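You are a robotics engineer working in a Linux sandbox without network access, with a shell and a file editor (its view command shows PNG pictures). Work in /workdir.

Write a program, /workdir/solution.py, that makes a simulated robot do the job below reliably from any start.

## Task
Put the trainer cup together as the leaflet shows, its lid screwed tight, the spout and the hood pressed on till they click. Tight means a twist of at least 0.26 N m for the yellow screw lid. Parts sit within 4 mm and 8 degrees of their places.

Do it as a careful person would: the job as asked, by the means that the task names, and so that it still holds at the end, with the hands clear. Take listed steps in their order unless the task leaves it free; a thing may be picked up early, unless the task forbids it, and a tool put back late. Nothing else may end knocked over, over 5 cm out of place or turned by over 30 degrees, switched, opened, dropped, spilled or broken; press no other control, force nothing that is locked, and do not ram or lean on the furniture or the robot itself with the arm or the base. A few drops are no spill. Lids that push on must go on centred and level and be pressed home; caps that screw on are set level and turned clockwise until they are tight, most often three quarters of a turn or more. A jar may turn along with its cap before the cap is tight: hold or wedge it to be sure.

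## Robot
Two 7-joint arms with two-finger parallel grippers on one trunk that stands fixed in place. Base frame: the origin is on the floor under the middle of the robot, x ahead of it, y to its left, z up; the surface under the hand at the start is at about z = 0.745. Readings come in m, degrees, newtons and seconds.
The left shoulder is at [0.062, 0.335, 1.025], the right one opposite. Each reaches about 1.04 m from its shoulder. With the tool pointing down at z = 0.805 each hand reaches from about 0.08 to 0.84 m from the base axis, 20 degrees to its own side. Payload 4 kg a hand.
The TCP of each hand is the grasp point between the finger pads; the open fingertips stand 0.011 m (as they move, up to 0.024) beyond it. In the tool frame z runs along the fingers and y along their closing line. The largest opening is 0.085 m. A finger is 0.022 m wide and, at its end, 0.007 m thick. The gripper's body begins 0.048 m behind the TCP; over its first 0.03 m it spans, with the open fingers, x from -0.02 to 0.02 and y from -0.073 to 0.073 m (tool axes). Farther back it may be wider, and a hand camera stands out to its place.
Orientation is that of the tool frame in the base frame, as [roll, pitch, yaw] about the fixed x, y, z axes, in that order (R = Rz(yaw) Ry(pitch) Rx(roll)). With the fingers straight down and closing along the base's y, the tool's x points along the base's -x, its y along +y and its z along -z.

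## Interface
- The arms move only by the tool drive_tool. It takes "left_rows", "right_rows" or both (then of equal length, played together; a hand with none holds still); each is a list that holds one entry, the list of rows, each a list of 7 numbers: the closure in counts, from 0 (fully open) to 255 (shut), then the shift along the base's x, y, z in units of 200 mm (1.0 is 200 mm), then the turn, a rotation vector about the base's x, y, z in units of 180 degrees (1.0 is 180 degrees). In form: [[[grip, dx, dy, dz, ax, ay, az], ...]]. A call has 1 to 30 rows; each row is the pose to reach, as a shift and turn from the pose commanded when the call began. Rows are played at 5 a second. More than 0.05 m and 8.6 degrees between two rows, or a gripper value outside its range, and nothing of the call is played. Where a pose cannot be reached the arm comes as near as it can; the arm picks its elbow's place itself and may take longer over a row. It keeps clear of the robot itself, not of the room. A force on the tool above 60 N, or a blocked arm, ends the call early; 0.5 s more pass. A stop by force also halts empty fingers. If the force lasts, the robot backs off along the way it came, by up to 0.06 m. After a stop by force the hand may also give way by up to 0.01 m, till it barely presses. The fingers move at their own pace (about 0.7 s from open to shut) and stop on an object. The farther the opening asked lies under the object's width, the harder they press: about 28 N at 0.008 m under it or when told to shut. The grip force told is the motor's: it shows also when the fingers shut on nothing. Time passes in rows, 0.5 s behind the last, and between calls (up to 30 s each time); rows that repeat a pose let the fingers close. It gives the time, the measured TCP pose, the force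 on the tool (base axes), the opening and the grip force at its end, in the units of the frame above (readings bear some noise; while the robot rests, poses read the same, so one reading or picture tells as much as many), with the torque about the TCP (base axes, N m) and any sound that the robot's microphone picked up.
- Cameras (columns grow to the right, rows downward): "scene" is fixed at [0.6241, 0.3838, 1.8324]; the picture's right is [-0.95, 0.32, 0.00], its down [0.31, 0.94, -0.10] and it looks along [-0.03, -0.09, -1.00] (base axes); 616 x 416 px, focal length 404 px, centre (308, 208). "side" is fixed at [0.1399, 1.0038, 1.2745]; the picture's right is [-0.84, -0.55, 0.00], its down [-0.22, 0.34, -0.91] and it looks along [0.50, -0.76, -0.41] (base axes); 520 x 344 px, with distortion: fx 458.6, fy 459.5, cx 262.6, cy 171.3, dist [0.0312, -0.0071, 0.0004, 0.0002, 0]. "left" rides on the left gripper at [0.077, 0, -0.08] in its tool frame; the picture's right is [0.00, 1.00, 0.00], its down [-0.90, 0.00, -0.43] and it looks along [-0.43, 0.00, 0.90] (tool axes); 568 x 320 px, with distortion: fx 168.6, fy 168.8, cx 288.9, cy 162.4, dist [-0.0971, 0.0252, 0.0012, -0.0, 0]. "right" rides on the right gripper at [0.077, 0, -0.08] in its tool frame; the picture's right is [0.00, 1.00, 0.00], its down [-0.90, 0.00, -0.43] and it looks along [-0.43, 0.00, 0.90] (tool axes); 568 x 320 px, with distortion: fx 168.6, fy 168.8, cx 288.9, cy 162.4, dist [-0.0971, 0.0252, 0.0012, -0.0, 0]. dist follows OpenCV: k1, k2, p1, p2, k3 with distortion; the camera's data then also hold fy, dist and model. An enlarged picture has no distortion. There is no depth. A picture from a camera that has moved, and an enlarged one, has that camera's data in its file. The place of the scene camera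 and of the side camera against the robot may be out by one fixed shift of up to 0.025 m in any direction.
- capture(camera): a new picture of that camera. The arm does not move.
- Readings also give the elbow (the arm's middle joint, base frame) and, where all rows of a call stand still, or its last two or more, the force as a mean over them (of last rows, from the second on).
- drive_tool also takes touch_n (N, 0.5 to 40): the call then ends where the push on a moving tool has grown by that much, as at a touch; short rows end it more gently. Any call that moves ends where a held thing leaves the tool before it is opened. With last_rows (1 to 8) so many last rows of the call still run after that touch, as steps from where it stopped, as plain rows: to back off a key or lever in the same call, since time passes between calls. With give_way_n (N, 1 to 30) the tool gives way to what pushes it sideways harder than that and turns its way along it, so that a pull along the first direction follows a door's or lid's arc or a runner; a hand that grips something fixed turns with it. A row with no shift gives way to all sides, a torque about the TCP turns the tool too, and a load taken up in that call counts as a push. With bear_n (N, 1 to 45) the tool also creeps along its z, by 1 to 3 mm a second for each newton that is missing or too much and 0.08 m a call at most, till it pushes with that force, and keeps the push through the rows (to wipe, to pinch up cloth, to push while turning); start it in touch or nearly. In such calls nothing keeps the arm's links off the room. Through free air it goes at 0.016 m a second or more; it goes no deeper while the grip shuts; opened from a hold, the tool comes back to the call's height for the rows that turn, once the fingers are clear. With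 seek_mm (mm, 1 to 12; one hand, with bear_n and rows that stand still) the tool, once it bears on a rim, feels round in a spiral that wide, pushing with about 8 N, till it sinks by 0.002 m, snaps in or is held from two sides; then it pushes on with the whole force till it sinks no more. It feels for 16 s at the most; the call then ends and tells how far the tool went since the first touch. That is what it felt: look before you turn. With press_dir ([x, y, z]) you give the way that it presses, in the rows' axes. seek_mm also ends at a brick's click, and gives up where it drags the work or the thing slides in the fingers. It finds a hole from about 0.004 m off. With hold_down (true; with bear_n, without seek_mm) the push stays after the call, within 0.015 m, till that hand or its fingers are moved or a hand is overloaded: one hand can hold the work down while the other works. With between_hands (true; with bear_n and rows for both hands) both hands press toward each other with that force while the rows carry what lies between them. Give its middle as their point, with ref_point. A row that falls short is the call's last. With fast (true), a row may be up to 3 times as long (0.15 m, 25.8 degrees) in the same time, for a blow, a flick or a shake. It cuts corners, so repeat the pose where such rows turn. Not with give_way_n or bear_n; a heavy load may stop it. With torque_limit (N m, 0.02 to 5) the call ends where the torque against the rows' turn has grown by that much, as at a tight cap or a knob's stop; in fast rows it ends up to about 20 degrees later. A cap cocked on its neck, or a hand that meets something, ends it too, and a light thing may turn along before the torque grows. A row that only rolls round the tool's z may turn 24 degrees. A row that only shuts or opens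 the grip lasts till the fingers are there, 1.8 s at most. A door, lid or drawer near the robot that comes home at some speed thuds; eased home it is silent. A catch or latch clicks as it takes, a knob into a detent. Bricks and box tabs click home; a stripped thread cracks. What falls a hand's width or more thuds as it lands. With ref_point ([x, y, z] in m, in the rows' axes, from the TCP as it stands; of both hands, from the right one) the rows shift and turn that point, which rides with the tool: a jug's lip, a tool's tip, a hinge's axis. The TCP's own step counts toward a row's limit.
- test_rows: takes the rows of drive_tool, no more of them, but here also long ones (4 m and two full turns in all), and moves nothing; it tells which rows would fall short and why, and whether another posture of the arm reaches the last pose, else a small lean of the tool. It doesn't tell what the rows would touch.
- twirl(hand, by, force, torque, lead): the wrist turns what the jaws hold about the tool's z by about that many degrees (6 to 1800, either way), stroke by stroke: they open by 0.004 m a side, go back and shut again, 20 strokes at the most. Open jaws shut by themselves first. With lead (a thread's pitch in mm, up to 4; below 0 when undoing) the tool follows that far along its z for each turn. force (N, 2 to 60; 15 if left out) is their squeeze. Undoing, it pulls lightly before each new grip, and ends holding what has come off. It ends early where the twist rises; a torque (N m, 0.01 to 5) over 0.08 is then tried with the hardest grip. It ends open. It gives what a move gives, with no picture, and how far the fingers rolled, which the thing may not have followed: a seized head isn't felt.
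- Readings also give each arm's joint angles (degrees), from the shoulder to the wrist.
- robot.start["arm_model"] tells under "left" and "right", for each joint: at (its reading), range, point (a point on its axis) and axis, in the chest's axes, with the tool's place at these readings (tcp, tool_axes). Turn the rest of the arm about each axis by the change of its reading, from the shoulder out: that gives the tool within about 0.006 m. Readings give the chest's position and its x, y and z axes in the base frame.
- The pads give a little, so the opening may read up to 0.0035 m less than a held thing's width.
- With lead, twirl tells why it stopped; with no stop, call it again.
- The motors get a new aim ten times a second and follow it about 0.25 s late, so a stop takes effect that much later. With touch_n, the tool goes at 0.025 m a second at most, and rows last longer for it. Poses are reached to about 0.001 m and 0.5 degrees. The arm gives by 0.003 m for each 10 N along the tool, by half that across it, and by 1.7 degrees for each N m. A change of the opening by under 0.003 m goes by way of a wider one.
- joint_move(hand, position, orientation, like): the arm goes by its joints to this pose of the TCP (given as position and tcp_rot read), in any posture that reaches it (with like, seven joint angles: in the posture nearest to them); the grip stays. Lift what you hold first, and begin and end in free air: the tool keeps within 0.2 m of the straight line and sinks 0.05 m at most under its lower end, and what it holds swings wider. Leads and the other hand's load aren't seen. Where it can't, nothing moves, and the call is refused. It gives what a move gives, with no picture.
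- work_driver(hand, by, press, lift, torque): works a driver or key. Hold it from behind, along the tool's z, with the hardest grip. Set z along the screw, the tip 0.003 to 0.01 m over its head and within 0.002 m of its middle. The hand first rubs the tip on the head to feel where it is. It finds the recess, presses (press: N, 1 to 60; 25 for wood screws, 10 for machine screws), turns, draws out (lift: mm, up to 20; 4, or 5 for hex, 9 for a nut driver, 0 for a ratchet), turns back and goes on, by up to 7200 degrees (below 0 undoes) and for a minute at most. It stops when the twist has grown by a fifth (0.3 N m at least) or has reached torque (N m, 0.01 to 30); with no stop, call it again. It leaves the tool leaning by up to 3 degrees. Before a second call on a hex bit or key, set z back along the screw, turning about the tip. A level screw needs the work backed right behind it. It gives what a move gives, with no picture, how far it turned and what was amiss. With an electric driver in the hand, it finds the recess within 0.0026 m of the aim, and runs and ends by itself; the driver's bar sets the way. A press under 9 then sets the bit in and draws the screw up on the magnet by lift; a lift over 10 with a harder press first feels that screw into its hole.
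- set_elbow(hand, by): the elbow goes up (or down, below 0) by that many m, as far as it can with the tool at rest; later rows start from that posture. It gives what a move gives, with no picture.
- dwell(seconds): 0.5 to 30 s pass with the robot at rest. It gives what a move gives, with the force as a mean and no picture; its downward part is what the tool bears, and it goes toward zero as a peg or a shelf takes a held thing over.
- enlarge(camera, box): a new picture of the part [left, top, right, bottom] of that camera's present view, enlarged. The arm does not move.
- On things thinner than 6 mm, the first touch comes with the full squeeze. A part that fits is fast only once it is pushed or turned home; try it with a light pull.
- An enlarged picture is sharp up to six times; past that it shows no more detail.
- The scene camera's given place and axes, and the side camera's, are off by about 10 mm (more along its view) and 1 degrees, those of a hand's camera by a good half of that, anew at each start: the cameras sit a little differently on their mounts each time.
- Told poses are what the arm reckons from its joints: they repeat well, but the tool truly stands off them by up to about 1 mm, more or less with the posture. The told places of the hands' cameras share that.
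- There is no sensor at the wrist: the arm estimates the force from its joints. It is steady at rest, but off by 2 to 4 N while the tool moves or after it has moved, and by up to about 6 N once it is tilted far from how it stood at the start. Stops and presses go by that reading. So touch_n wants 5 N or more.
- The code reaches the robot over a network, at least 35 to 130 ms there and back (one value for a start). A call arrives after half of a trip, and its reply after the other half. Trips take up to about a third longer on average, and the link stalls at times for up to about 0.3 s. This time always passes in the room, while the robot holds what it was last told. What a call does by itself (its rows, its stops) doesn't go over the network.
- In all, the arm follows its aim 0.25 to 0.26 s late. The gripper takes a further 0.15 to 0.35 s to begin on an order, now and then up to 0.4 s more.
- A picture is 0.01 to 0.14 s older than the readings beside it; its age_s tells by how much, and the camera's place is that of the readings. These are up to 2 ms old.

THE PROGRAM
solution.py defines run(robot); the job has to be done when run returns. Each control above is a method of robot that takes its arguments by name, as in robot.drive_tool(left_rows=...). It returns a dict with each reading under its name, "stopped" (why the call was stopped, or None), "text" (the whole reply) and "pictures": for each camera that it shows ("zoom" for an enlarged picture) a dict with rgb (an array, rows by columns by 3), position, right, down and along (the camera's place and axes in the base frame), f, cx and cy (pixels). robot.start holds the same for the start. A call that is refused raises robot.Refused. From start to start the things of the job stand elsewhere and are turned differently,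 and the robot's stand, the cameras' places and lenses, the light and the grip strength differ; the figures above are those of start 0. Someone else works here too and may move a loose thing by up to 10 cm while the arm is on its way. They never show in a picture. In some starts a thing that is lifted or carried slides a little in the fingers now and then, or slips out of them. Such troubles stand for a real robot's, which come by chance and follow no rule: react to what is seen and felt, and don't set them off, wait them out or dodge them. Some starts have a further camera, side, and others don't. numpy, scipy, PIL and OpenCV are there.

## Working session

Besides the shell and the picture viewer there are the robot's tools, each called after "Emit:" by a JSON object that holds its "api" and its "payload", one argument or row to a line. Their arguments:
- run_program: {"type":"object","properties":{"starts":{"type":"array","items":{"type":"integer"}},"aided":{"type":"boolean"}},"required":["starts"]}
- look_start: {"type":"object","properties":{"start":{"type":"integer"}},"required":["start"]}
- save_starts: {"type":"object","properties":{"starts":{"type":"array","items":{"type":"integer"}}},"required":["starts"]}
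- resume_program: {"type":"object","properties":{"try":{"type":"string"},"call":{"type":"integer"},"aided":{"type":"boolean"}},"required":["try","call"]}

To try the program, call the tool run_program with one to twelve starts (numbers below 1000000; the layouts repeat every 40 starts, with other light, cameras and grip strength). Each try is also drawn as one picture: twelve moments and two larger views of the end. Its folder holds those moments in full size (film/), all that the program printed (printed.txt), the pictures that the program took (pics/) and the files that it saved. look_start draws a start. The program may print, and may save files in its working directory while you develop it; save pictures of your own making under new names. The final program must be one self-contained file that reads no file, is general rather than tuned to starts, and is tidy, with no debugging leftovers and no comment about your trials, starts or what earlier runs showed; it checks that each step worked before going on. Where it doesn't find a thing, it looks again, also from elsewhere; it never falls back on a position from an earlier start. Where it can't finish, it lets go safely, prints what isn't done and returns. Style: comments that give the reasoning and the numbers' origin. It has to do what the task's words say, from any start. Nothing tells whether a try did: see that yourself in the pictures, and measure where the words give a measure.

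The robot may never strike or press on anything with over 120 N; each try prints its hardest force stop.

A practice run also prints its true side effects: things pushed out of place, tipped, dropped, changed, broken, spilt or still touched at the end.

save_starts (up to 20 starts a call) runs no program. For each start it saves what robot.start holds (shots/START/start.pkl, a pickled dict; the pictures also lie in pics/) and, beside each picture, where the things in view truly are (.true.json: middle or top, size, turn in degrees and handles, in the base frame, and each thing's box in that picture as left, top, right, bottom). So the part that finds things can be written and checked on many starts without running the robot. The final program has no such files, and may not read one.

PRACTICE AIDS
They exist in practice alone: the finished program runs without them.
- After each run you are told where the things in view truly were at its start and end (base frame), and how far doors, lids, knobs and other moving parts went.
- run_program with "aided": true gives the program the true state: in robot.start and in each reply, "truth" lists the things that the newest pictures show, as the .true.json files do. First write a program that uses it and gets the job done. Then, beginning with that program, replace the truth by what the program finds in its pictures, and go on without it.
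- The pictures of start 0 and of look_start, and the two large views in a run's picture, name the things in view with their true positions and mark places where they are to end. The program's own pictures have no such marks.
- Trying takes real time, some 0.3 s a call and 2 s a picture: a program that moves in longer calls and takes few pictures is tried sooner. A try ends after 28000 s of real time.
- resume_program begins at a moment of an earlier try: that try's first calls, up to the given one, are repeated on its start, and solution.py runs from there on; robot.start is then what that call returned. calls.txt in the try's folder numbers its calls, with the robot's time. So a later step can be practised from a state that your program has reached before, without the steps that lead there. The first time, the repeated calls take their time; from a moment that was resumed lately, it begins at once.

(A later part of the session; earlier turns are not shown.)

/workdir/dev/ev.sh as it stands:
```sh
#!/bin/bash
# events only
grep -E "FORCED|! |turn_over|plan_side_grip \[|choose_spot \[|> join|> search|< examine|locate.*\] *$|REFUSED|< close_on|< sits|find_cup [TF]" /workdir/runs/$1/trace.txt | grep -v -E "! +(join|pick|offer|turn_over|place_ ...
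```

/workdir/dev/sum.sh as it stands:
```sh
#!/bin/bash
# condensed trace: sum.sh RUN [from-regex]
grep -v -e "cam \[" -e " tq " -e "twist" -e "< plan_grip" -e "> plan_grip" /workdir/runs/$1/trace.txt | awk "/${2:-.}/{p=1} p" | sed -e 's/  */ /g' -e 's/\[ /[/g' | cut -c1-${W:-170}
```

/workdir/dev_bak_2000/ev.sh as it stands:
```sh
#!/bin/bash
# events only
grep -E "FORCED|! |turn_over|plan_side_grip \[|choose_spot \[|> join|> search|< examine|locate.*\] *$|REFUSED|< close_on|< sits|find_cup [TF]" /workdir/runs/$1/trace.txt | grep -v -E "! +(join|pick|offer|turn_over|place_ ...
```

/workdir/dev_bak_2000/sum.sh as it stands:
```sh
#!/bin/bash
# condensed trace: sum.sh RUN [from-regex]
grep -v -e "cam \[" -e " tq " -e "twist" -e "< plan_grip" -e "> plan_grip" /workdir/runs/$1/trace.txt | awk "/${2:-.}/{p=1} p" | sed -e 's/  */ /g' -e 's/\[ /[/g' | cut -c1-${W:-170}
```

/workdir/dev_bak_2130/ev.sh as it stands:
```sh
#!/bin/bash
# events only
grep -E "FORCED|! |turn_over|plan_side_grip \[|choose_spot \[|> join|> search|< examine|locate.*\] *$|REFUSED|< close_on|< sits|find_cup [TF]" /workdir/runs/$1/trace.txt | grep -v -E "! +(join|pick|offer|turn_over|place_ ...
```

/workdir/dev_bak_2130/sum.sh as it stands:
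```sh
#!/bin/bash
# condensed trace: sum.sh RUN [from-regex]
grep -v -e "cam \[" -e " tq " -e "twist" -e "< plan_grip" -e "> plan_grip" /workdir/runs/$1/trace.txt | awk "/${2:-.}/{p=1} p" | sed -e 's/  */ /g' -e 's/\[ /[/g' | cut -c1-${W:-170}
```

```bash
cd /workdir && W=170 dev/ev.sh 041_start128 | tail -n +60 | head -60; ls runs/041_start128 runs/041_start128/film
```

```text
 705.1 #391 locate seal ring 0.95 [591.8 390.4 760.9] lean 170 err[-1.1 1.8 4. ] tilt 170.0/0 [0.592, 0.389, 0.751]
 718.7 #399 locate seal ring 0.66 [592.7 391.2 745.8] lean 3 err[0.4 2.2 0.8] tilt 2.7/0 [0.592, 0.389, 0.751]
 737.9 #411 < close_on True
 763.8 #425 < sits np.False_
 793.0 #436 < find_cup False
 793.0 #436 > join seal ring
 805.8 #441 < sits np.False_
 828.7 #450 < close_on True
 840.9 #462 < sits np.False_
 872.5 #473 < find_cup False
 872.5 #473 > join seal ring
 885.3 #478 < sits np.False_
 908.7 #487 ! close_on Trouble('the left hand was stopped in row 2 (left hand): the held thing left the tool; the commanded pose is now the measured one')
 930.1 #498 < find_cup False
 930.1 #498 > join seal ring
 930.1 #498 > search seal ring
 937.4 #504 locate seal ring 0.00 [392.2 172.5 745. ] lean 1 err[-0.9 -0.4 -111. ] tilt 1.2/0 [0.393, 0.173, 0.862]
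 937.4 #504 locate seal ring 0.00 [392.2 172.5 745. ] lean 1 err[-0.9 -0.4 -111. ] tilt 1.2/0 [0.393, 0.173, 0.862]
 950.6 #512 locate seal ring 0.71 [392.8 173.9 856.9] lean 2 err[-0.2 0.7 0.9] tilt 1.6/0 [0.393, 0.173, 0.862]
 971.9 #520 < sits np.False_
 990.3 #528 < close_on True
1002.5 #540 < sits np.False_
1032.8 #551 < find_cup False
runs/041_start128:
calls.txt
film
film.png
fits
pics
printed.txt
solution.py
trace.txt
views.pkl

runs/041_start128/film:
00_0s.png
01_43s.png
02_81s.png
03_105s.png
04_155s.png
05_225s.png
06_323s.png
07_459s.png
08_637s.png
09_752s.png
10_883s.png
11_1033s.png
```

```bash
cd /workdir && cat dev/p2_find.py
```

```text
# ---------------------------------------------------------------- finding loose parts

# The lean at which each part lies on its side, from its shape.
LYING = {CUP: 90, RING: 66, BASKET: 85, STRAW: 95, SEAL: 90, LID: 90, SPOUT: 111, HOOD: 90}


def table_spread(part):
    """A loose part stands on the table or a tray; the seal and the ring may lean a little."""
    tilt = {SEAL: 8, RING: 2}.get(part, 0.2)
    return spread((15, 15, 0 if part is STRAW else 3), (tilt, tilt, 15 if part is RING else 0))


def ground(part, *heights):
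    """Brings a loose part's lowest point to a height above the table, or to between two."""
    lowest = part.lowest() - TABLE
    part.pose = moved(part.pose, UP * (np.clip(lowest, min(heights), max(heights)) - lowest))


def resting(part, spot, tilt, yaw):
    """The pose of a part that lies with its middle over a spot."""
    axes = turn(UP * yaw) @ turn([tilt, 0, 0])
    foot = np.append(spot[:2] - axes[:2, 2] * part.height / 2, TABLE + TRAY / 2 - (part.points @ axes[2]).min())
    return pose(foot, axes)


def candidates(view, part, tilt):
    """Poses with that lean that best explain the patches of the part's colour."""
    mask = view.mask(part) > 0
    gap = 2 + int(view.f * 0.05) * (part is RING)       # the ring's thin band may not show
    count, labels = cv2.connectedComponents(np.uint8(grown(mask, gap)))
    labels *= mask
    yaws = range(0, 360, 12) if tilt % 180 else range(0, 180, 12) if part is RING else [0]
    found = []
    for label in np.flatnonzero(np.bincount(labels.ravel(), minlength=count)[1:] > 25) + 1:
        patch, overlaps = labels == label, []
        spot = view.point_at(np.argwhere(patch).mean(0)[::-1], TABLE + part.height / 2)
        for yaw in yaws:
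            T = resting(part, spot, tilt, yaw)
            for _ in range(3):
                shape = view.silhouette(part, T)
                if not 0.3 < patch.sum() / max(shape.sum(), 1) < 2:
                    break
                T = moved(T, spot - view.point_at(np.argwhere(shape).mean(0)[::-1], spot[2]))
            else:
                overlaps.append(((shape & patch).sum() / (shape | patch).sum(), yaw, T))
        found += sorted(overlaps)[-3 if tilt % 180 else -1:]
    return [T for overlap, _, T in sorted(found, key=lambda choice: -choice[0])[:3] if overlap > 0.35]


def standing_straws(views):
    """The straw has no colour, but all views see its bore at one place: a dark dot in a light ring."""
    grid = level_grid((0.25, -0.3), (0.95, 0.9), 1.5 * MM, TABLE + TRAY + STRAW.height)
    dots, seen = [], []
    for view in views:
        light = np.log(view.rgb.min(-1) + 8)
        ring = np.min([view.at(light, grid + step) for step in circles((4.8, 0))[::8]], 0)
        dots.append(cv2.dilate(np.clip(ring - view.at(light, grid), 0, 0.5), np.ones((5, 5))))
        seen.append(view.shows(view.project(grid), 8))
    score = (np.sqrt(dots) * seen).sum(0) / np.maximum(np.sum(seen, 0), min(2, len(views)))
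    score, found = cv2.blur(score, (5, 5)), []
    for _ in range(5):
        row, column = np.unravel_index(score.argmax(), score.shape)
        found.append(pose([*grid[row, column, :2], TABLE + TRAY]))
        cv2.circle(score, (int(column), int(row)), 8, 0, -1)
    return found


def lying_straws(view):
    """On its side the straw is a bar 11 mm wide, with more blue in it than the wood or tray beside it."""
    grid = level_grid((0.1, -0.3), (0.95, 0.9), 2 * MM, TABLE + 9 * MM)
    blue = np.where(view.shows(view.project(grid)), view.at(np.log(view.rgb[..., 2] + 8), grid), 9).astype(np.float32)
    bars, offsets = [], np.mgrid[-30:31, -30:31][::-1].T.swapaxes(0, 1) * 2
    for yaw in range(0, 180, 5):
        across, along = np.moveaxis(offsets @ turn(UP * yaw)[:2, :2], -1, 0)
        strips = [np.float32((np.abs(along) < 55) & (np.abs(across - aside) < 3)) for aside in (0, 10, -10)]
        middle, *sides = [cv2.filter2D(blue, -1, strip / strip.sum()) for strip in strips]
        bars.append(middle - np.maximum(*sides) - (cv2.dilate(blue, np.ones((15, 15))) > 8))
    score, yaws, found = np.max(bars, 0), 5 * np.argmax(bars, 0), []
    for _ in range(3):
        row, column = np.unravel_index(score.argmax(), score.shape)
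        found += [resting(STRAW, grid[row, column], LYING[STRAW], yaws[row, column] + end) for end in (0, 180)]
        cv2.circle(score, (int(column), int(row)), 20, -9, -1)
    return found


def in_sight(views, part):
    return [(view, part) for view in views
            if view.shows(view.project(part.middle()), 5) and len(view.outline(part)[0]) >= 15]


def guesses(part, views, any_way=False):
    """Rough poses of a part on the table: upright, or any way up that it can rest."""
    if part is STRAW:
        return standing_straws(views) + [T for view in views if any_way for T in lying_straws(view)]
    tilts = (0, LYING[part], 180)[:2 if part is SPOUT else 3] if any_way else (0,)
    return [T for view in views for tilt in tilts for T in candidates(view, part, tilt)]


def locate(part, views, poses, any_way=False, carrier=None):
    """Gives a part the one of these poses that fits the views best. Returns its share, or 0.

    The leaflet's drawings have the parts' colours too, but neither their outlines nor, taken
    to stand on the table, the same place in different views.
    """
    limits = spread((15, 15, 5), (10, 10, 15)) if any_way else table_spread(part)
    reaches = (12, 8, 4, 2, 1) if any_way else (4, 2, 1) if part is STRAW else (8, 4, 2)
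    best = (0, part.pose, part.carrier)
    for T in poses:
        part.put(T, carrier)
        sightings = in_sight(views, part)
        if sightings:
            shares = fit(sightings, {part: limits}, reaches)
            # Chance edges fit up to half of the straw's outline, so it needs several good views.
            enough = len(shares) >= 3 and np.mean(shares) > 0.54 if part is STRAW else max(shares) > 0.5
            fitted = part.lowest()
            if carrier is None:
                ground(part, 0, RIM if part is STRAW and part.fallen() else TRAY)
            # Upside down a part has much the same outline, but at another height: 0.02 off for each mm.
            doubt = 20 * max(abs(part.lowest() - fitted) - 2 * MM, 0) + 0.03 * part.fallen()
            share = np.mean(shares) - doubt * any_way
            if enough and share > best[0]:
                best = (share, part.pose, carrier)
    share, part.pose, part.carrier = best
    part.known = part.known or bool(share)
    return share
```

```bash
cd /workdir && W=210 dev/sum.sh 041_start128 "^ *737.9" | head -60
```

```text
 737.9 #411 . drive l 2 [592. 388.6 793.9] o47.1 g22 F [-1.5 -0.8 -1.8] q [-15 46 -15 89 17 45 56] 
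 737.9 #411 < close_on True
 737.9 #411 > offer seal ring [0. 0. 0.]
 744.0 #412 . drive l 27 [395.1 172.8 930.4] o47.1 g21 F [-0.1 -0.7 0.3] q [27 18 1 108 2 56 -27] 
 751.6 #413 . joint r 0 [400.3 -50.1 999.9] o68.4 g0 F [2.7 0.6 2.8] q [-17 40 -17 126 99 -71 -17] el [31. -41. 135.] 
 754.2 #414 . drive r 10 [392.3 70.7 826.4] o68.0 g0 F [1.6 1.6 2.5] q [1 70 -19 120 76 -64 12] el [45. -33. 117.] 
 754.2 #416 FIT 63 ri0.71 ri0.98 cu0.94 0.2s
 754.2 #416 seal ring [393.8 174.7 902.7] lean 1.2 err[-0.1 0.7 0.7] tilt 1.2/1 held [-0.1 0.3 17.4] [-0.4 -3.5]
 754.2 #416 cup [391.7 174.7 745. ] lean 0.0 err[-0.3 0.7 0. ] tilt 0.0/0 yaw -0.2/0.0 
 756.3 #417 . drive l 4 [393.1 172.2 918.8] o47.1 g21 F [-0.6 -1.1 -0.8] q [29 18 2 110 3 53 -29] 
 756.3 #419 FIT 64 ri0.62 ri0.99 cu0.94 0.2s
 756.3 #419 seal ring [392.4 174.3 890.8] lean 0.5 err[0.5 1.3 0.8] tilt 0.5/0 held [-0.2 0.4 17.6] [0. -4.]
 756.3 #419 cup [391.7 174.7 745. ] lean 0.0 err[-0.3 0.7 0. ] tilt 0.0/0 yaw -0.1/0.0 
 758.1 #420 . drive l 3 [393. 172.1 918.8] o47.1 g22 F [-0.5 -0.9 -0.8] q [29 18 2 110 3 53 -30] 
 760.5 #421 . drive l 8 {'touch_n': 6} [393.4 172.3 884.5] o47.1 g22 F [-0.5 -1. -0.3] q [29 22 2 113 4 47 -30] stopped in row 8 (left hand): the force on the tool changed by as much as was asked; the c 
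 760.5 #421 < offer np.True_
 761.9 #422 . drive l 2 [393.4 172.3 884.5] o61.6 g0 F [-0.6 -1.2 -0.6] q [29 22 2 113 4 47 -30] 
 761.9 #422 > sits seal ring
 763.8 #423 . drive l 6 [391. 174.7 928.2] o61.6 g0 F [-0.5 -1.2 0.2] q [26 16 1 112 0 52 -25] 
 763.8 #425 FIT 65 ri0.25 ri0.99 cu0.89 8.0s
 763.8 #425 seal ring [393.3 174.1 856.6] lean 2.4 err[0.1 0.1 0.6] tilt 2.4/0 
 763.8 #425 cup [392.2 174.1 745. ] lean 0.0 err[0.2 0.1 0. ] tilt 0.0/0 yaw -0.1/0.0 
 763.8 #425 < sits np.False_
 763.8 #425 ! join Trouble('the seal ring does not sit right')
 763.8 #425 > recover
 763.8 #425 > withdraw
 773.1 #426 . drive l 3 [390.8 175. 948.1] o61.6 g0 F [-1. 0.5 -1.8] q [26 14 1 110 0 56 -25] 
 774.3 #427 . drive l 3 [391.2 174.6 1040.3] o61.6 g0 F [-0.7 -1.3 -1.5] q [26 9 1 98 0 73 -25] 
 776.7 #428 . joint l 0 [480. 400.1 1040. ] o61.6 g0 F [-1.3 -0.7 -0.9] q [-9 17 1 88 0 76 0] 
 776.7 #428 > park_right
 778.7 #429 . drive r 7 [398.5 -50.2 999. ] o68.4 g0 F [0.7 1.5 2.5] q [-17 40 -18 127 99 -70 -17] el [31. -42. 135.] 
 786.8 #430 . joint r 0 [320.3 -350. 1000. ] o68.4 g0 F [1.1 -0.5 0.1] q [-6 -3 -1 119 0 64 35] el [4. -33. 144.] 
 786.8 #430 > find_cup
 789.4 #431 . drive l 10 [466.8 205. 1043.8] o61.6 g0 F [-1.1 -1.2 -0.3] q [12 12 -9 94 5 67 -22] 
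 793.0 #434 . drive l 13 [439.1 238.7 1044.5] o61.6 g0 F [0.1 -2.2 -0.6] q [20 11 0 96 8 72 -82] 
 793.0 #436 < find_cup False
 793.0 #436 > join seal ring
 793.0 #436 > sits seal ring
 795.5 #437 . drive l 8 [391.3 174.9 927.7] o61.6 g0 F [0.1 -2.4 -0.7] q [22 16 -3 111 1 53 -87] 
 803.1 #438 . joint r 0 [399.7 -50.7 999.5] o68.4 g0 F [0.4 1. 2.4] q [-17 40 -17 126 100 -71 -17] el [31. -41. 135.] 
 805.8 #439 . drive r 10 [392.2 70.9 826.6] o68.0 g0 F [1.1 0.9 2.4] q [1 70 -20 120 77 -64 12] el [45. -33. 117.] 
 805.8 #441 FIT 66 ri0.31 ri0.99 cu0.89 8.5s
 805.8 #441 seal ring [392.8 174.2 855.6] lean 1.2 err[-0.3 0.1 -0.4] tilt 1.2/0 
 805.8 #441 cup [392.5 174.3 745. ] lean 0.0 err[0.5 0.3 0. ] tilt 0.0/0 yaw 0.7/0.0 
 805.8 #441 < sits np.False_
 805.8 #441 > pick seal ring
 805.8 #441 > stand_up seal ring
 819.8 #442 . drive l 21 [393.2 173.3 974.8] o61.6 g0 F [-0.7 -0.5 -1.3] q [6 14 -23 106 6 61 34] 
 819.8 #443 locate cup 0.00 [391.7 174.7 745. ] lean 0 err[-0.3 0.7 0. ] tilt 0.0/0 yaw -0.1/0.0 
 819.8 #443 locate screw lid 0.97 [498.1 292.8 745. ] lean 0 err[1.1 2.8 0. ] tilt 0.0/0 
 819.8 #444 FIT 67 ri0.98
 819.8 #444 seal ring [393.2 174.1 856.1] lean 1.6 err[0.1 0.2 0.1] tilt 1.6/0 
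 822.6 #445 . drive l 7 [392.8 173.8 974.6] o61.6 g0 F [-0.7 -0.1 0.1] q [10 13 -16 107 2 60 -2] 
 823.9 #446 . drive l 3 [391.9 173.3 898.3] o61.6 g0 F [-1.3 0. -0.8] q [12 20 -16 114 5 46 -4] 
 825.5 #447 . drive l 5 {'touch_n': 6} [392.6 174.5 884.4] o61.6 g0 F [-0.2 0. 0.2] q [12 21 -15 116 6 43 -4] 
 825.5 #447 > close_on seal ring
 825.5 #448 FIT 68 ri0.96
 825.5 #448 seal ring [392.7 174.4 856.4] lean 1.2 err[-0.4 0.5 0.4] tilt 1.2/0 
 827.6 #449 . drive l 2 [392.7 174.4 884.6] o46.7 g26 F [-0.8 -0.4 -0.1] q [12 21 -15 116 6 43 -4] 
 828.7 #450 . drive l 2 [392.8 173. 905.2] o46.7 g26 F [-0.7 -1. -1.8] q [11 19 -16 114 5 47 -4] 
```

View /workdir/runs/041_start128/fits/065.jpg

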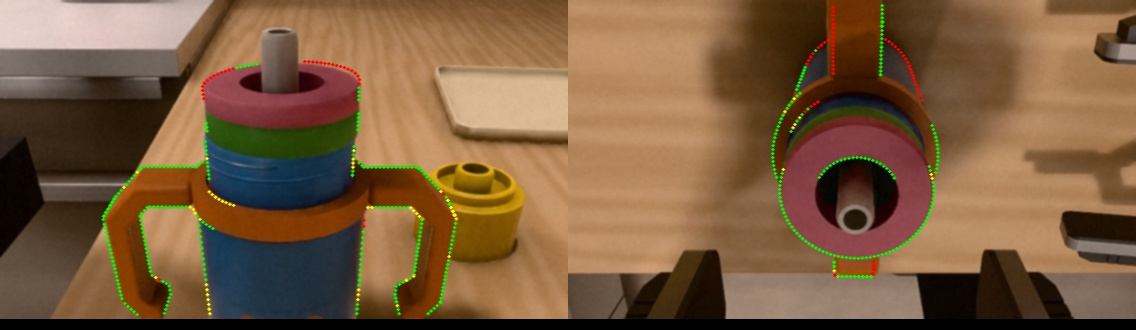

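```bash
cd /workdir && cat dev/p1_vision.py
```

```text
"""Puts the trainer cup together as its leaflet shows.

The left hand stands the cup on a free patch of the table and brings it the handle ring, the
basket, the straw, the seal, the lid, the spout and the hood. The right hand's camera watches
from the side, and the right hand holds the cup while the lid is screwed on. All places come
from laying the parts' known outlines on the hand cameras' pictures.
"""
from itertools import product

import cv2
import numpy as np
from scipy.spatial import ConvexHull
from scipy.spatial.transform import Rotation

MM = 0.001
TABLE = 0.745                       # height of the table top, from the robot's description
TRAY, RIM = 4 * MM, 12 * MM         # a tray's floor and rim, above the table
UP = np.array([0.0, 0.0, 1.0])


class Trouble(Exception):
    """A step that did not work."""


# ---------------------------------------------------------------- poses (4 x 4 matrices)

def pose(position=(0, 0, 0), axes=np.eye(3)):
    T = np.eye(4)
    T[:3, :3], T[:3, 3] = axes, position
    return T


def turn(vector):
    """Rotation matrix of a rotation vector in degrees."""
    return cv2.Rodrigues(np.radians(np.asarray(vector, float)))[0]


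def turn_vector(axes):
    return Rotation.from_matrix(axes).as_rotvec(degrees=True)


def moved(T, shift=(0, 0, 0), vector=(0, 0, 0), about=None):
    """T turned about a point (its origin, if none is given) and shifted, in the outer axes."""
    R, about = turn(vector), T[:3, 3] if about is None else about
    return pose(about + R @ (T[:3, 3] - about) + shift, R @ T[:3, :3])


def carry(T, points):
    return np.asarray(points) @ T[:3, :3].T + T[:3, 3]


def inverse(T):
    return pose(-T[:3, :3].T @ T[:3, 3], T[:3, :3].T)


def distance(a, b):
    """Between two places, as seen from above."""
    return float(np.hypot(a[0] - b[0], a[1] - b[1]))


def heading(vector):
    return np.degrees(np.arctan2(vector[1], vector[0]))


def wrap(angle, period=360):
    return (angle + period / 2) % period - period / 2


def lean(T):
    """Degrees between a thing's axis and the vertical."""
    return np.degrees(np.arccos(np.clip(T[2, 2], -1, 1)))


def righting(T):
    """The rotation vector that stands a thing's axis upright by the shortest way."""
    axis = np.cross(T[:3, 2], UP)
    return axis / max(np.linalg.norm(axis), 1e-9) * lean(T)


def tool_axes(bearing, tilt=0.0):
    """Fingers down with the camera toward `bearing`, then swung out that way by `tilt`."""
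    return turn([0, 0, bearing]) @ turn([0, -tilt, 0]) @ np.diag([1.0, -1.0, -1.0])


class Body:
    """Anything with a pose, in the base frame or in that of the body that carries it."""

    def __init__(self):
        self.pose, self.carrier, self.pivot = np.eye(4), None, np.zeros(3)

    def place(self):
        return self.pose if self.carrier is None else self.carrier.place() @ self.pose

    def position(self):
        return self.place()[:3, 3]

    def put(self, T, carrier=None):
        self.pose, self.carrier = T if carrier is None else inverse(carrier.place()) @ T, carrier


# ---------------------------------------------------------------- the parts

def circles(*profile):
    """Points on coaxial circles, each given as (radius, height) in mm."""
    a = np.linspace(0, 2 * np.pi, 60, endpoint=False)
    return np.vstack([np.c_[r * np.cos(a), r * np.sin(a), np.full_like(a, z)] for r, z in profile]) * MM


def faces(points):
    """The planes (outward normal, offset) round a convex piece."""
    return np.unique(ConvexHull(points).equations.round(5), axis=0)


def handles(*outline):
    """One stretch of both handles: an (x, z) outline in mm, 16 mm wide."""
    return [np.array([(side * x, y, z) for x, z in outline for y in (-8, 8)]) * MM for side in (1, -1)]


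class Part(Body):
    """A part as convex pieces about its z axis, with its foot at z = 0.

    colour  a polygon round its colour (see View.chroma), or None if it has none
    grip    its width where it is held, and how high above its foot the fingertips end (mm)
    seat    the height of its foot above the table once it is in its place (mm)
    bore    the two ends of a hole, as far as one can see into it
    """

    def __init__(self, name, colour, pieces, grip, seat, bore=()):
        super().__init__()
        self.name, self.pieces, self.bore, self.seat = name, pieces, list(bore), seat * MM
        self.width, self.tips = np.array(grip) * MM
        self.points, self.faces = np.vstack(pieces), [faces(piece) for piece in pieces]
        self.height = self.points[:, 2].max()
        self.radius = np.hypot(*self.points[:, :2].T).max()
        self.size = np.hypot(self.radius, self.height / 2)      # of the ball round its middle
        self.pivot = UP * (self.tips + 4 * MM)
        self.known, self.lost = False, False    # it has been seen; it has gone from where it was
        self.colour = None
        if colour:
            self.colour = cv2.fillPoly(np.zeros((800, 800), np.uint8), [np.int32(np.add(colour, 4) * 100)], 1)

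    def middle(self):
        return carry(self.place(), UP * self.height / 2)

    def lowest(self):
        return carry(self.place(), self.points)[:, 2].min()

    def fallen(self):
        return lean(self.place()) > 25


# The shapes are measured on enlarged side pictures of the parts. The seats follow from them: the
# ring lies on the cup's shoulder, the basket's flange on its neck, the straw's collar on the
# basket's floor, the seal on the flange, the lid on the seal, the spout and the hood on the lid.
CUP = Part("cup", [(-.16, -.06), (-2.5, -.25), (-2.5, -1.5), (-.16, -1.5)],
           [circles((28.2, 0), (29, 1), (29, 84), (28, 85)), circles((24, 85), (24, 108))], (48.5, 91), 0)
RING = Part("handle ring", [(.32, .13), (.38, .4), (.45, .75), (.47, 3), (1.3, 3), (1.3, .8), (.8, .25)],
            [circles((30, 48.5), (30, 56.3)), *handles((29, 48.6), (29, 56), (48.4, 56), (44, 48.6)),
             *handles((48.4, 56), (44, 48.6), (52.5, 40.5), (60, 44.4)), *handles((52.5, 40.5), (60, 44.4), (60, 8.5), (52.5, 9.5)),
             *handles((60, 8.5), (52.5, 9.5), (46, 4.6), (46, 0), (54, 0))],
            (60, 46), 36.3, [circles((25.2, 48.5)), circles((25.2, 56.3))])
BASKET = Part("fruit basket", [(-.06, .25), (-.7, .4), (-1.8, 1), (-1.8, 3), (-.06, 3)],
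              [circles((17.5, 0), (19, 1.5), (19, 54.3)), circles((24, 54.3), (24, 62.3), (23.3, 63))], (48, 54), 53.7)
STRAW = Part("straw", None, [circles((4.2, 0), (5.6, 2), (5.6, 122), (3.6, 129)), circles((12, 51), (12, 55))],
             (11.2, 113), 7.5, [circles((3.6, 129))] * 2)
SEAL = Part("seal ring", [(.2, .03), (.24, -.17), (1.3, -.85), (2.3, -.85), (2.3, .8), (1.2, .55), (.8, .2), (.5, .1)],
            [circles((15.3, 0), (16.3, 1), (16.3, 5.8)), circles((23.8, 5.8), (23.8, 12))], (48, 6.2), 111,
            [circles((13, 0)), circles((13, 12))])
LID = Part("screw lid", [(-.02, .5), (.15, .5), (.24, .95), (.29, 1.35), (.38, 1.6), (.38, 3.5), (-.02, 3.5)],
           [circles((29.3, 0), (29.3, 31.3), (28.6, 32)), circles((23.7, 32), (23.7, 38)), circles((10.4, 38), (10.4, 44))],
           (58.6, 15), 95)
SPOUT = Part("spout", [(-.3, -.04), (-3, -.15), (-3, .9), (-1.2, .7), (-.7, .38), (-.3, .15)],
             [circles((14.35, 0), (14.35, 14), (5.6, 19)), circles((5.6, 19), (5.3, 36))], (11, 20.5), 127)
HOOD = Part("hood", [(0, -.15), (.3, -.16), (.5, -.25), (1.4, -.75), (1.4, -1.8), (0, -1.8)],
            [circles((27, 0), (27, 31), (24.5, 39), (17, 44.5), (1, 46))], (54, 15), 127)
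PARTS = [CUP, RING, BASKET, STRAW, SEAL, LID, SPOUT, HOOD]      # in the leaflet's order
SHEEN = 8 * MM                      # how wide the pale margin of a glossy part can be
WOOD = np.array([0.18, 0.27])       # the table's colour, where white is (0, 0)


# ---------------------------------------------------------------- pictures

def sample(image, uv):
    uv = np.asarray(uv, np.float32)
    return cv2.remap(image, uv[..., 0], uv[..., 1], cv2.INTER_LINEAR, borderMode=cv2.BORDER_REPLICATE)


def grown(mask, pixels):
    disc = cv2.getStructuringElement(cv2.MORPH_ELLIPSE, (2 * pixels + 1,) * 2)
    return cv2.dilate(np.uint8(mask), disc) > 0


def hull(uv):
    """Indices of the convex hull's corners, its sides and their outward normals."""
    corners = cv2.convexHull(uv.astype(np.float32), returnPoints=False)[:, 0]
    sides = np.roll(uv[corners], -1, 0) - uv[corners]
    normals = sides[:, ::-1] * (1, -1) / np.maximum(np.hypot(*sides.T), 1e-9)[:, None]
    return corners, sides, normals


def outside_by(uv, region):
    """Pixels by which points lie outside the convex hull of `region`; below 0 inside it."""
    corners, _, normals = hull(region)
    return (uv @ normals.T - (region[corners] * normals).sum(1)).max(1)


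def hidden(points, eye, planes):
    """Whether the sight line to each point comes within 1 mm of the convex piece in those planes."""
    near, far = (np.dot(ends, planes[:, :3].T) + planes[:, 3] - MM for ends in (eye, points))
    crossing = near / np.where(near == far, 1e-9, near - far)
    return np.where(near >= far, crossing, 0).max(1) < np.where(near < far, crossing, 1).min(1, initial=1)


def level_grid(low, high, step, height):
    """Points of a level plane, x along the rows and y down the columns."""
    x, y = np.meshgrid(np.arange(low[0], high[0], step), np.arange(low[1], high[1], step))
    return np.dstack([x, y, np.full_like(x, height)])


def camera_pose(picture):
    axes = np.column_stack([picture[key] for key in ("right", "down", "along")])
    return pose(picture["position"], Rotation.from_matrix(axes).as_matrix())


class Camera(Body):
    """A hand camera's errors: its true pose in the frame of the told one, and its colour cast."""

    def __init__(self):
        super().__init__()
        self.cast = np.zeros(2)

    def balance(self, views):
        """Takes the cast from the table, which fills about half of the views and is their warmest colour."""
        colours = np.vstack([view.chroma()[::3, ::3].reshape(-1, 2) for view in views])
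        wood = np.percentile(colours, 75, axis=0)
        for _ in range(4):      # all that is nearer to white than to the wood is left out
            wood = np.median(colours[(colours > wood - WOOD + 0.08).all(1)], 0)
        self.cast = self.cast + wood - WOOD
        for view in views:
            view.masks.clear()


class View:
    """One enlarged, and so undistorted, picture. `fingers` are blocks that may hide things."""

    def __init__(self, picture, camera, fingers):
        self.camera, self.told = camera, camera_pose(picture)
        self.fingers = [faces(block) for block in fingers]
        self.f, self.centre = picture["f"], np.array([picture["cx"], picture["cy"]]) - 0.5
        self.rgb = cv2.GaussianBlur(picture["rgb"].astype(np.float32), (0, 0), 0.9)
        self.size = np.array(self.rgb.shape[1::-1])
        self.masks = {}

    def local(self, points):
        return carry(inverse(self.told @ self.camera.pose), points)

    def project(self, points):
        local = self.local(points)
        return local[..., :2] / np.maximum(local[..., 2:], 0.01) * self.f + self.centre

    def point_at(self, uv, height):
        """Where a pixel's ray meets the level plane at that height."""
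        place = self.told @ self.camera.pose
        ray = place[:3, :3] @ np.append((np.asarray(uv) - self.centre) / self.f, 1)
        return place[:3, 3] + ray * (height - place[2, 3]) / min(ray[2], -1e-3)

    def shows(self, uv, border=0):
        return ((uv >= border) & (uv <= self.size - 1 - border)).all(-1)

    def at(self, image, points):
        """An image's values at a grid of points in the room; 0 beyond the picture."""
        uv = self.project(points)
        return sample(np.float32(image), uv) * self.shows(uv)

    def chroma(self, rgb=None):
        """log(R/G) and log(G/B): a colour that shade and exposure hardly change."""
        light = np.log(np.maximum(self.rgb if rgb is None else rgb, 0) + 8)
        return (light[..., :2] - light[..., 1:] - self.camera.cast).astype(np.float32)

    def tinted(self, part, rgb):
        """Where the light has the part's colour."""
        a, b = np.moveaxis(np.clip((self.chroma(rgb) + 4) * 100, 0, 799).astype(int), -1, 0)
        return (part.colour[b, a] > 0) & (rgb.max(-1) > 28)

    def mask(self, part):
        if part not in self.masks:
            self.masks[part] = np.float32(self.tinted(part, self.rgb))
        return self.masks[part]

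    def lit(self):
        """Where there is light enough to tell a colour: not on the black fingers, nor under the table."""
        return self.rgb[..., 1] > 0.2 * np.percentile(self.rgb[..., 1], 75)

    def wood(self):
        a, b = np.moveaxis(cv2.blur(self.chroma(), (3, 3)) - WOOD, -1, 0)
        return (a > -0.08) & (a < 0.2) & (b > -0.14) & (b < 0.35) & self.lit()

    def silhouette(self, part, T):
        def filled(points):
            uv = np.int32(np.clip(self.project(carry(T, points)), -2e4, 2e4) * 8)
            return cv2.fillConvexPoly(np.zeros(self.size[::-1], np.uint8), cv2.convexHull(uv), 1, shift=3) > 0
        first, *others = [filled(piece) for piece in part.pieces]
        solid = np.any([first, *others], 0)
        if part.bore:
            solid &= ~(filled(part.bore[0]) & filled(part.bore[1]))
        return solid | np.any(others, 0) if part is RING else solid

    def outline(self, part):
        """Points of the part's visible outline (in its own frame), their pixels and outward normals."""
        T = part.place()
        flat = [self.project(carry(T, piece)) for piece in part.pieces + part.bore]
        solid, bore = flat[:len(part.pieces)], flat[len(part.pieces):]
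        found = []
        for i, (piece, uv) in enumerate(zip(part.pieces + part.bore, flat)):
            corners, sides, normals = hull(uv)
            ends = np.cumsum(np.hypot(*sides.T))
            along = np.linspace(0, ends[-1], int(np.clip(ends[-1] / 4, 12, 150)), endpoint=False)
            k = np.searchsorted(ends, along, "right")
            share = (1 - (ends[k] - along) / np.hypot(*sides[k].T))[:, None]
            points = piece[corners[k]] * (1 - share) + piece[np.roll(corners, -1)[k]] * share
            pixels, normals = self.project(carry(T, points)), normals[k]
            keep = self.shows(pixels, 3)
            if i < len(solid):
                covers = solid[:i] + solid[i + 1:]
            else:
                normals, covers = -normals, solid[1:] if part is RING else []
                keep &= outside_by(pixels, bore[len(flat) - 1 - i]) < 0.1
            for region in covers:
                keep &= outside_by(pixels + normals, region) > 0.3
            found.append((points[keep], pixels[keep], normals[keep]))
        points, pixels, normals = (np.vstack(column) for column in zip(*found))
        sight = carry(T, points), (self.told @ self.camera.pose)[:3, 3]
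        keep = ~np.any([hidden(*sight, planes) for planes in self.fingers], 0)
        for other in PARTS:
            if other.known and other is not part and self.overlap(part, other):
                local = [carry(inverse(other.place()), ends) for ends in sight]
                keep &= ~np.any([hidden(*local, planes) for planes in other.faces], 0)
        return points[keep], pixels[keep], normals[keep]

    def overlap(self, *parts):
        """Whether the balls round two parts overlap in the picture."""
        a, b = (self.project(part.middle()) for part in parts)
        return distance(a, b) < 1.5 * sum(part.size / self.pixel(part) for part in parts)

    def pixel(self, part):
        """The size of a pixel at the part's distance."""
        return max(self.local(part.middle())[2], 0.03) / self.f

    def edges(self, part, pixels, normals, reach):
        """How far along each normal the part's true edge lies, and whether there is one.

        The colour picks the right edge; the steepest change of light then places it, which
        blur and the colour limits do not bias. Glossy plastic pales toward its outline, so the
        colour may end a little before the edge. The cup and the hood let light through, so
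        their colour may show only once some share of the background is taken away.
        """
        if not len(pixels):
            return np.zeros(0), np.zeros(0, bool)
        fade = int(SHEEN / self.pixel(part)) + 1
        steps = np.arange(-reach - 3 - fade, reach + 4)
        at = pixels[:, None] + normals[:, None] * steps[:, None]
        light = sample(self.rgb, at[:, fade:])
        slope = np.linalg.norm(light[:, 2:] - light[:, :-2], axis=-1)
        score = slope[:, 2:-2] / (1 + (steps[fade + 3:-3] / reach) ** 2)
        score = score * (slope[:, 2:-2] >= np.maximum(slope[:, 1:-3], slope[:, 3:-1]))
        if part.colour is not None:
            own = sample(self.mask(part), at)
            lately = np.maximum.accumulate(own + steps / fade, 1) - steps / fade
            through = np.any([self.tinted(part, light[:, :-6] - share * light[:, 6:]) for share in (0, .2, .4, .6)], 0)
            score = score * np.clip(np.maximum(through, lately[:, fade + 1:-5]) - own[:, fade + 6:], 0, 1)
        best = score.argmax(1)
        rows = np.arange(len(best))
        before, peak, after = (slope[rows, best + k] for k in (1, 2, 3))
        fraction = 0.5 * (after - before) / np.maximum(2 * peak - before - after, 1e-3)
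        # Above the pictures' grain; with no colour to go by, above the wood's grain too.
        faint = 3 if part.colour is not None else 3 + 0.06 * light.mean((1, 2))
        return best - reach + np.clip(fraction, -1, 1), score[rows, best] > faint


def spread(shift=0.0, turns=0.0):
    """How far a pose may be off: along (mm) and about (degrees) its carrier's three axes."""
    return np.r_[np.broadcast_to(shift, 3) * MM, np.broadcast_to(turns, 3)]


def fit(sightings, unknown, reaches=(8, 4, 2, 1)):
    """Moves the bodies in `unknown` (body: spread) till the outlines lie on the pictures' edges.

    A sighting is a view and a part. Edges are sought within each of `reaches` (mm) in turn.
    Returns, for each sighting, the share of its outline that fits.
    """
    starts = {body: body.pose for body in unknown}
    scales = np.concatenate(list(unknown.values()))
    free = np.flatnonzero(scales)

    def apply(x):
        change = np.zeros(len(scales))
        change[free] = x * scales[free]
        for (body, start), step in zip(starts.items(), change.reshape(-1, 6)):
            body.pose = moved(start, step[:3], step[3:], carry(start, body.pivot))

    def misses(x):
        apply(x)
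        return [((view.project(carry(part.place(), points)) * normals).sum(1) - goal) / sigma
                for (view, part), (points, normals, goal, sigma) in zip(sightings, matches)]

    x = np.zeros(len(free))
    for reach in reaches:
        matches, counts, worth, scale = [], [], [], []
        for view, part in sightings:
            pixel = view.pixel(part)
            points, pixels, normals = view.outline(part)
            offset, seen = view.edges(part, pixels, normals, int(max(3, reach * MM / pixel)))
            sigma = np.hypot(0.5, 0.15 * MM / pixel)    # an edge is good to half a pixel, a shape to 0.15 mm
            matches.append((points[seen], normals[seen], ((pixels * normals).sum(1) + offset)[seen], sigma))
            counts.append(len(points))
            worth += [30 / max(len(points), 30)] * seen.sum()   # neighbours err alike: 30 count at most
            scale += [max(1.5, 0.25 * reach * MM / pixel / sigma)] * seen.sum()
        miss = np.concatenate(misses(x))
        J = np.column_stack([np.concatenate(misses(x + step)) - miss for step in np.eye(len(x)) * 1e-3]) / 1e-3
        step = np.zeros(len(x))
        for loosen in (4, 3, 2, 1.5, 1, 1):             # stray edges lose their say bit by bit
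            weight = np.array(worth) / (1 + ((miss + J @ step) / (np.array(scale) * loosen)) ** 2) ** 2
            step = -np.linalg.solve(J.T @ (J * weight[:, None]) + np.eye(len(x)), J.T @ (weight * miss) + x)
        x = x + step
        apply(x)
    return [np.sum(np.abs(miss) < 2.5) / max(count, 15) for miss, count in zip(misses(x), counts)]


# Ways a part may have slid in the fingers: along the tool's x and z (mm), and round its y (degrees).
SLIDES = sorted(((x, z, swing) for x in (0, 6, -6) for z in (0, 7, -7, 14) for swing in (0, 5, -5, 11, -11)
                 if not (x and z)), key=np.linalg.norm)


def refit(sightings, unknown, part):
    """Fits from the believed poses and then, till the first three sightings agree, from slid ones.

    Returns their shares in the best fit.
    """
    before, best = {body: body.pose for body in unknown}, (-1, None, None)
    for (x, z, swing), reaches in [((0, 0, 0), (4, 2, 1))] + [(slide, (10, 6, 3, 1.5, 1)) for slide in SLIDES]:
        for body, T in before.items():
            body.pose = T
        part.pose = moved(part.pose, (x * MM, 0, z * MM), (0, swing, 0), carry(part.pose, part.pivot))
        shares = fit(sightings, unknown, reaches)[:3]
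        if sum(shares) > best[0] + 0.1:         # a rival must be clearly better
            best = sum(shares), shares, {body: body.pose for body in unknown}
        if best[0] > 2.1 and min(best[1]) > 0.48:
            break
    for body, T in best[2].items():
        body.pose = T
    return best[1]
```

```bash
cd /workdir && cat dev/t_shape.py | head -40; cat dev/t_edge.py | head -50; cat dev/t_bench.py | head -60
```

```text
import sys; sys.path.insert(0,'/workdir/dev')
from t_find import *
import cv2
def views_of(run):
    return pickle.load(open('/workdir/runs/%s/views.pkl'%run,'rb'))
def mk(S,f,cams):
    z=f['zoom']; key='r' if z['position'][2]<.96 and z['along'][1]>.6 else 'l'
    if key not in cams: cams[key]=S.Camera()
    c=cams[key]; c.pose=f['mount']; c.cast=f['cast']
    return S.View(z,c,f['fingers'])
def rect(S,v,c,half,z0,z1,scale=6):
    """picture rectified to the plane y=c[1]"""
    x,z=np.meshgrid(np.arange(-half,half,1/scale)*1e-3,np.arange(z1,z0,-1/scale)*1e-3)
    P=np.dstack([x+c[0],np.full_like(x,c[1]),z+c[2]])
    im=np.clip(S.sample(v.rgb,v.project(P)),0,255).astype('u1')
    for h in range(int(np.ceil(z0/2))*2,int(z1),2):
        r=int((z1-h)*scale); cv2.line(im,(0,r),(18 if h%10==0 else 8,r),(255,0,0),1)
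        if h%10==0: cv2.putText(im,str(h),(20,r+4),0,.4,(255,0,0))
    return im
if __name__=='__main__':
    S=load('p1_vision.py','p2_find.py'); F=views_of('019_start41'); cams={}; ims=[]
    for f in F:
        if f['n'] in (100,103,108,111,127):
            v=mk(S,f,cams); t=f['truth']['white inner straw']; c=np.array(t['centre'])-(0,0,.0645)
            ims.append(rect(S,v,c,20,-20,70,7))
    cv2.imwrite('/tmp/a.png',np.hstack(ims)[...,::-1])
"""errors of the two-camera fit against the truth, over recorded runs"""
import sys; sys.path.insert(0,'/workdir/dev')
from t_straw import *
def setup(S,f,base=None):
    for p in S.PARTS:
        T=f['parts'][p.name].copy(); t=f['truth'].get(N[p.name]); p.carrier=None; p.known=t is not None
        if t is not None:
            p.pose=T; p.pose=S.moved(T,np.array(t['centre'])-p.middle())
def pairs(F): return [(a,b) for a,b in zip(F,F[1:]) if isright(a) and not isright(b) and b['n']==a['n']+1]
def isright(f): z=f['zoom']; return z['position'][2]<.96 and z['along'][1]>.6
def evaluate(runs,change=None,show=None):
    rng=np.random.default_rng(0); E={}; ims=[]
    for run in runs:
        S=load('p1_vision.py','p2_find.py')
        if change: change(S)
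        F=views_of(run); cams={}
        for a,b in pairs(F):
            va,vb=mk(S,a,cams),mk(S,b,cams); setup(S,b); c=S.CUP.position()
            on=[p for p in S.PARTS if p.known and S.distance(p.position(),c)<.02]
            part=max(on,key=S.PARTS.index); true={p:p.middle() for p in on}
            for p in on:
                if p not in(S.CUP,part): p.put(p.place(),S.CUP)
            S.CUP.pose=S.moved(S.CUP.pose,np.r_[rng.normal(0,.001,2),0]); part.pose=S.moved(part.pose,rng.normal(0,.001,3))
            stack=[p for p in on if p is not part and p is not S.STRAW]
            sh=S.fit([(v,p) for p in [part]+stack for v in (va,vb)],{part:S.spread((3,3,3),(2,2,3 if part is S.RING else 0)),S.CUP:S.spread((3,3,0)),**{k:S.spread(.4,.15) for k in cams.values()}})
            E.setdefault(part.name,[]).append(np.r_[(part.middle()-true[part])*1000,(S.CUP.middle()-true[S.CUP])[:2]*1000,sh[:4]])
            if show and (run,b['n']) in show: ims.append(np.hstack([overlay(S,v,[part]+stack) for v in(va,vb)]))
    for k,e in E.items():
        e=np.array(e); rel=e[:,:2]-e[:,3:5]
        print('%-13s n%-3d mean'%(k,len(e)),e[:,:5].mean(0),'sd',e[:,:5].std(0),'relmax',abs(rel).max(0),'shares',e[:,5:].mean(0),e[:,5:7].max(1).min().round(2))
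    if ims: cv2.imwrite('/tmp/a.png',np.vstack(ims)[...,::-1])
if __name__=='__main__':
    runs=['019_start41','020_start41','020_start42','020_start43']
    for sheen in (0,3,6,10):
        print('sheen',sheen); evaluate(runs,lambda S:setattr(S,'SHEEN',sheen*1e-3),[('020_start42',43),('020_start41',88),('020_start43',99)] if sheen==6 else None)
"""offline: two-camera fits and close-ups from perturbed truth"""
import sys,os; sys.path.insert(0,'/workdir/dev')
from t_edge import *
RUNS=[r for r in sorted(os.listdir('/workdir/runs')) if r[:3] in('023','026') or r[:3]>'026' and os.path.exists('/workdir/runs/%s/views.pkl'%r)]
def truthset(S,f):
    """parts at their true places; None if unsure"""
    ok={}
    for p in S.PARTS:
        t=f['truth'].get(N[p.name]); p.carrier=None; p.known=t is not None
        if t is None: continue
        T=f['parts'][p.name].copy()
        if t['tilt']<=1: T=S.pose((0,0,0),S.turn((0,0,t['yaw'])))
        ok[p]=t['n']>=f['n']-1 and abs(S.lean(T)-t['tilt'])<2
        p.pose=T; p.pose=S.moved(T,np.array(t['centre'])-p.middle())
    return ok
def cases(S,runs,only=None):
    for run in runs:
        F=views_of(run); cams={}
        for a,b in pairs(F):
            ok=truthset(S,b); c=S.CUP.position()
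            if not ok.get(S.CUP) or abs(c[2]-S.TABLE)>.002: continue
            on=[p for p in S.PARTS if p.known and S.distance(p.position(),c)<.02]
            part=max(on,key=S.PARTS.index)
            if part is S.CUP or not ok[part]: continue
            va,vb=mk(S,a,cams),mk(S,b,cams); true={p:p.place() for p in on}
            for p in on:
                if p not in(S.CUP,part): p.put(p.place(),S.CUP)
            held=part.position()[2]>S.TABLE+part.seat+.009
            if only and held!=(only=='H'): continue
            yield run,b['n'],part,held,va,vb,on,true,cams
def pairbench(change=None,big=False,runs=RUNS,show=(),reaches=(8,4,2,1)):
    S=load('p1_vision.py','p2_find.py'); rng=np.random.default_rng(0); E={}; bad=[]; ims=[]
    if change: change(S)
    for run,n,part,held,va,vb,on,true,cams in cases(S,runs,'H' if big else None):
        hand=S.Body(); hand.pose=S.pose((0,0,0),S.tool_axes(S.heading(vb.told[:3,0])+90))
        part.put(part.place(),hand); k=4 if big and held else 1
        S.CUP.pose=S.moved(S.CUP.pose,np.r_[rng.normal(0,.001,2),0])
        part.pose=S.moved(part.pose,rng.normal(0,.001,3)*(k,.3,k),rng.normal(0,1,3)*(.3,k*1.5*held,0),S.carry(part.pose,part.pivot))
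        stack=[p for p in on if p is not part and p is not S.STRAW]
        lim=S.spread((4,.4,4),(1.5 if part in (S.SEAL,S.RING) else .6,6,6*(part is S.RING))) if held else S.spread((2,1.2,3),(*[.5 if part is S.STRAW else 2.5]*2,6*(part is S.RING)))
        t0=time.time(); sh=S.refit([(v,p) for p in [part]+stack for v in (va,vb)],{part:lim,S.CUP:S.spread((3,3,0)),**{k:S.spread(.4,.15) for k in cams.values()}},part); t0=time.time()-t0
        e=((part.position()-true[part][:3,3])-(S.CUP.position()-true[S.CUP][:3,3]))*1000
        tilt=np.degrees(np.arccos(np.clip(part.place()[:3,2]@true[part][:3,2],-1,1)))
        cnt=[len(v.outline(part)[0]) for v in (va,vb)]
        E.setdefault((S.PARTS.index(part),part.name,held),[]).append(np.r_[e,tilt,sh[:3],cnt,t0])
        if np.hypot(*e[:2])>2.5 or abs(e[2])>3.5 or tilt>3.5: bad.append((run[-8:],n,part.name,e.round(1).tolist(),round(tilt,1),np.round(sh[:3],2).tolist()))
        if (run[-2:],n) in show: ims.append(np.hstack([overlay(S,v,[part]+stack) for v in(va,vb)]))
    for k,e in sorted(E.items()):
        e=np.array(e)
        print('%-12s %s n%-3d rms'%(k[1],'HS'[not k[2]],len(e)),np.sqrt((e[:,:4]**2).mean(0)),'shares',e[:,4:7].mean(0),'min',e[:,4:7].min(0),'pts',e[:,7:9].min(0).astype(int),'t %.1f'%e[:,9].mean())
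    print(len(bad),'bad'); [print('  ',*b) for b in bad[:12]]
    if ims: cv2.imwrite('/tmp/a.png',np.vstack(ims)[...,::-1])
if __name__=='__main__': pairbench(big=sys.argv[1]=='big')
```

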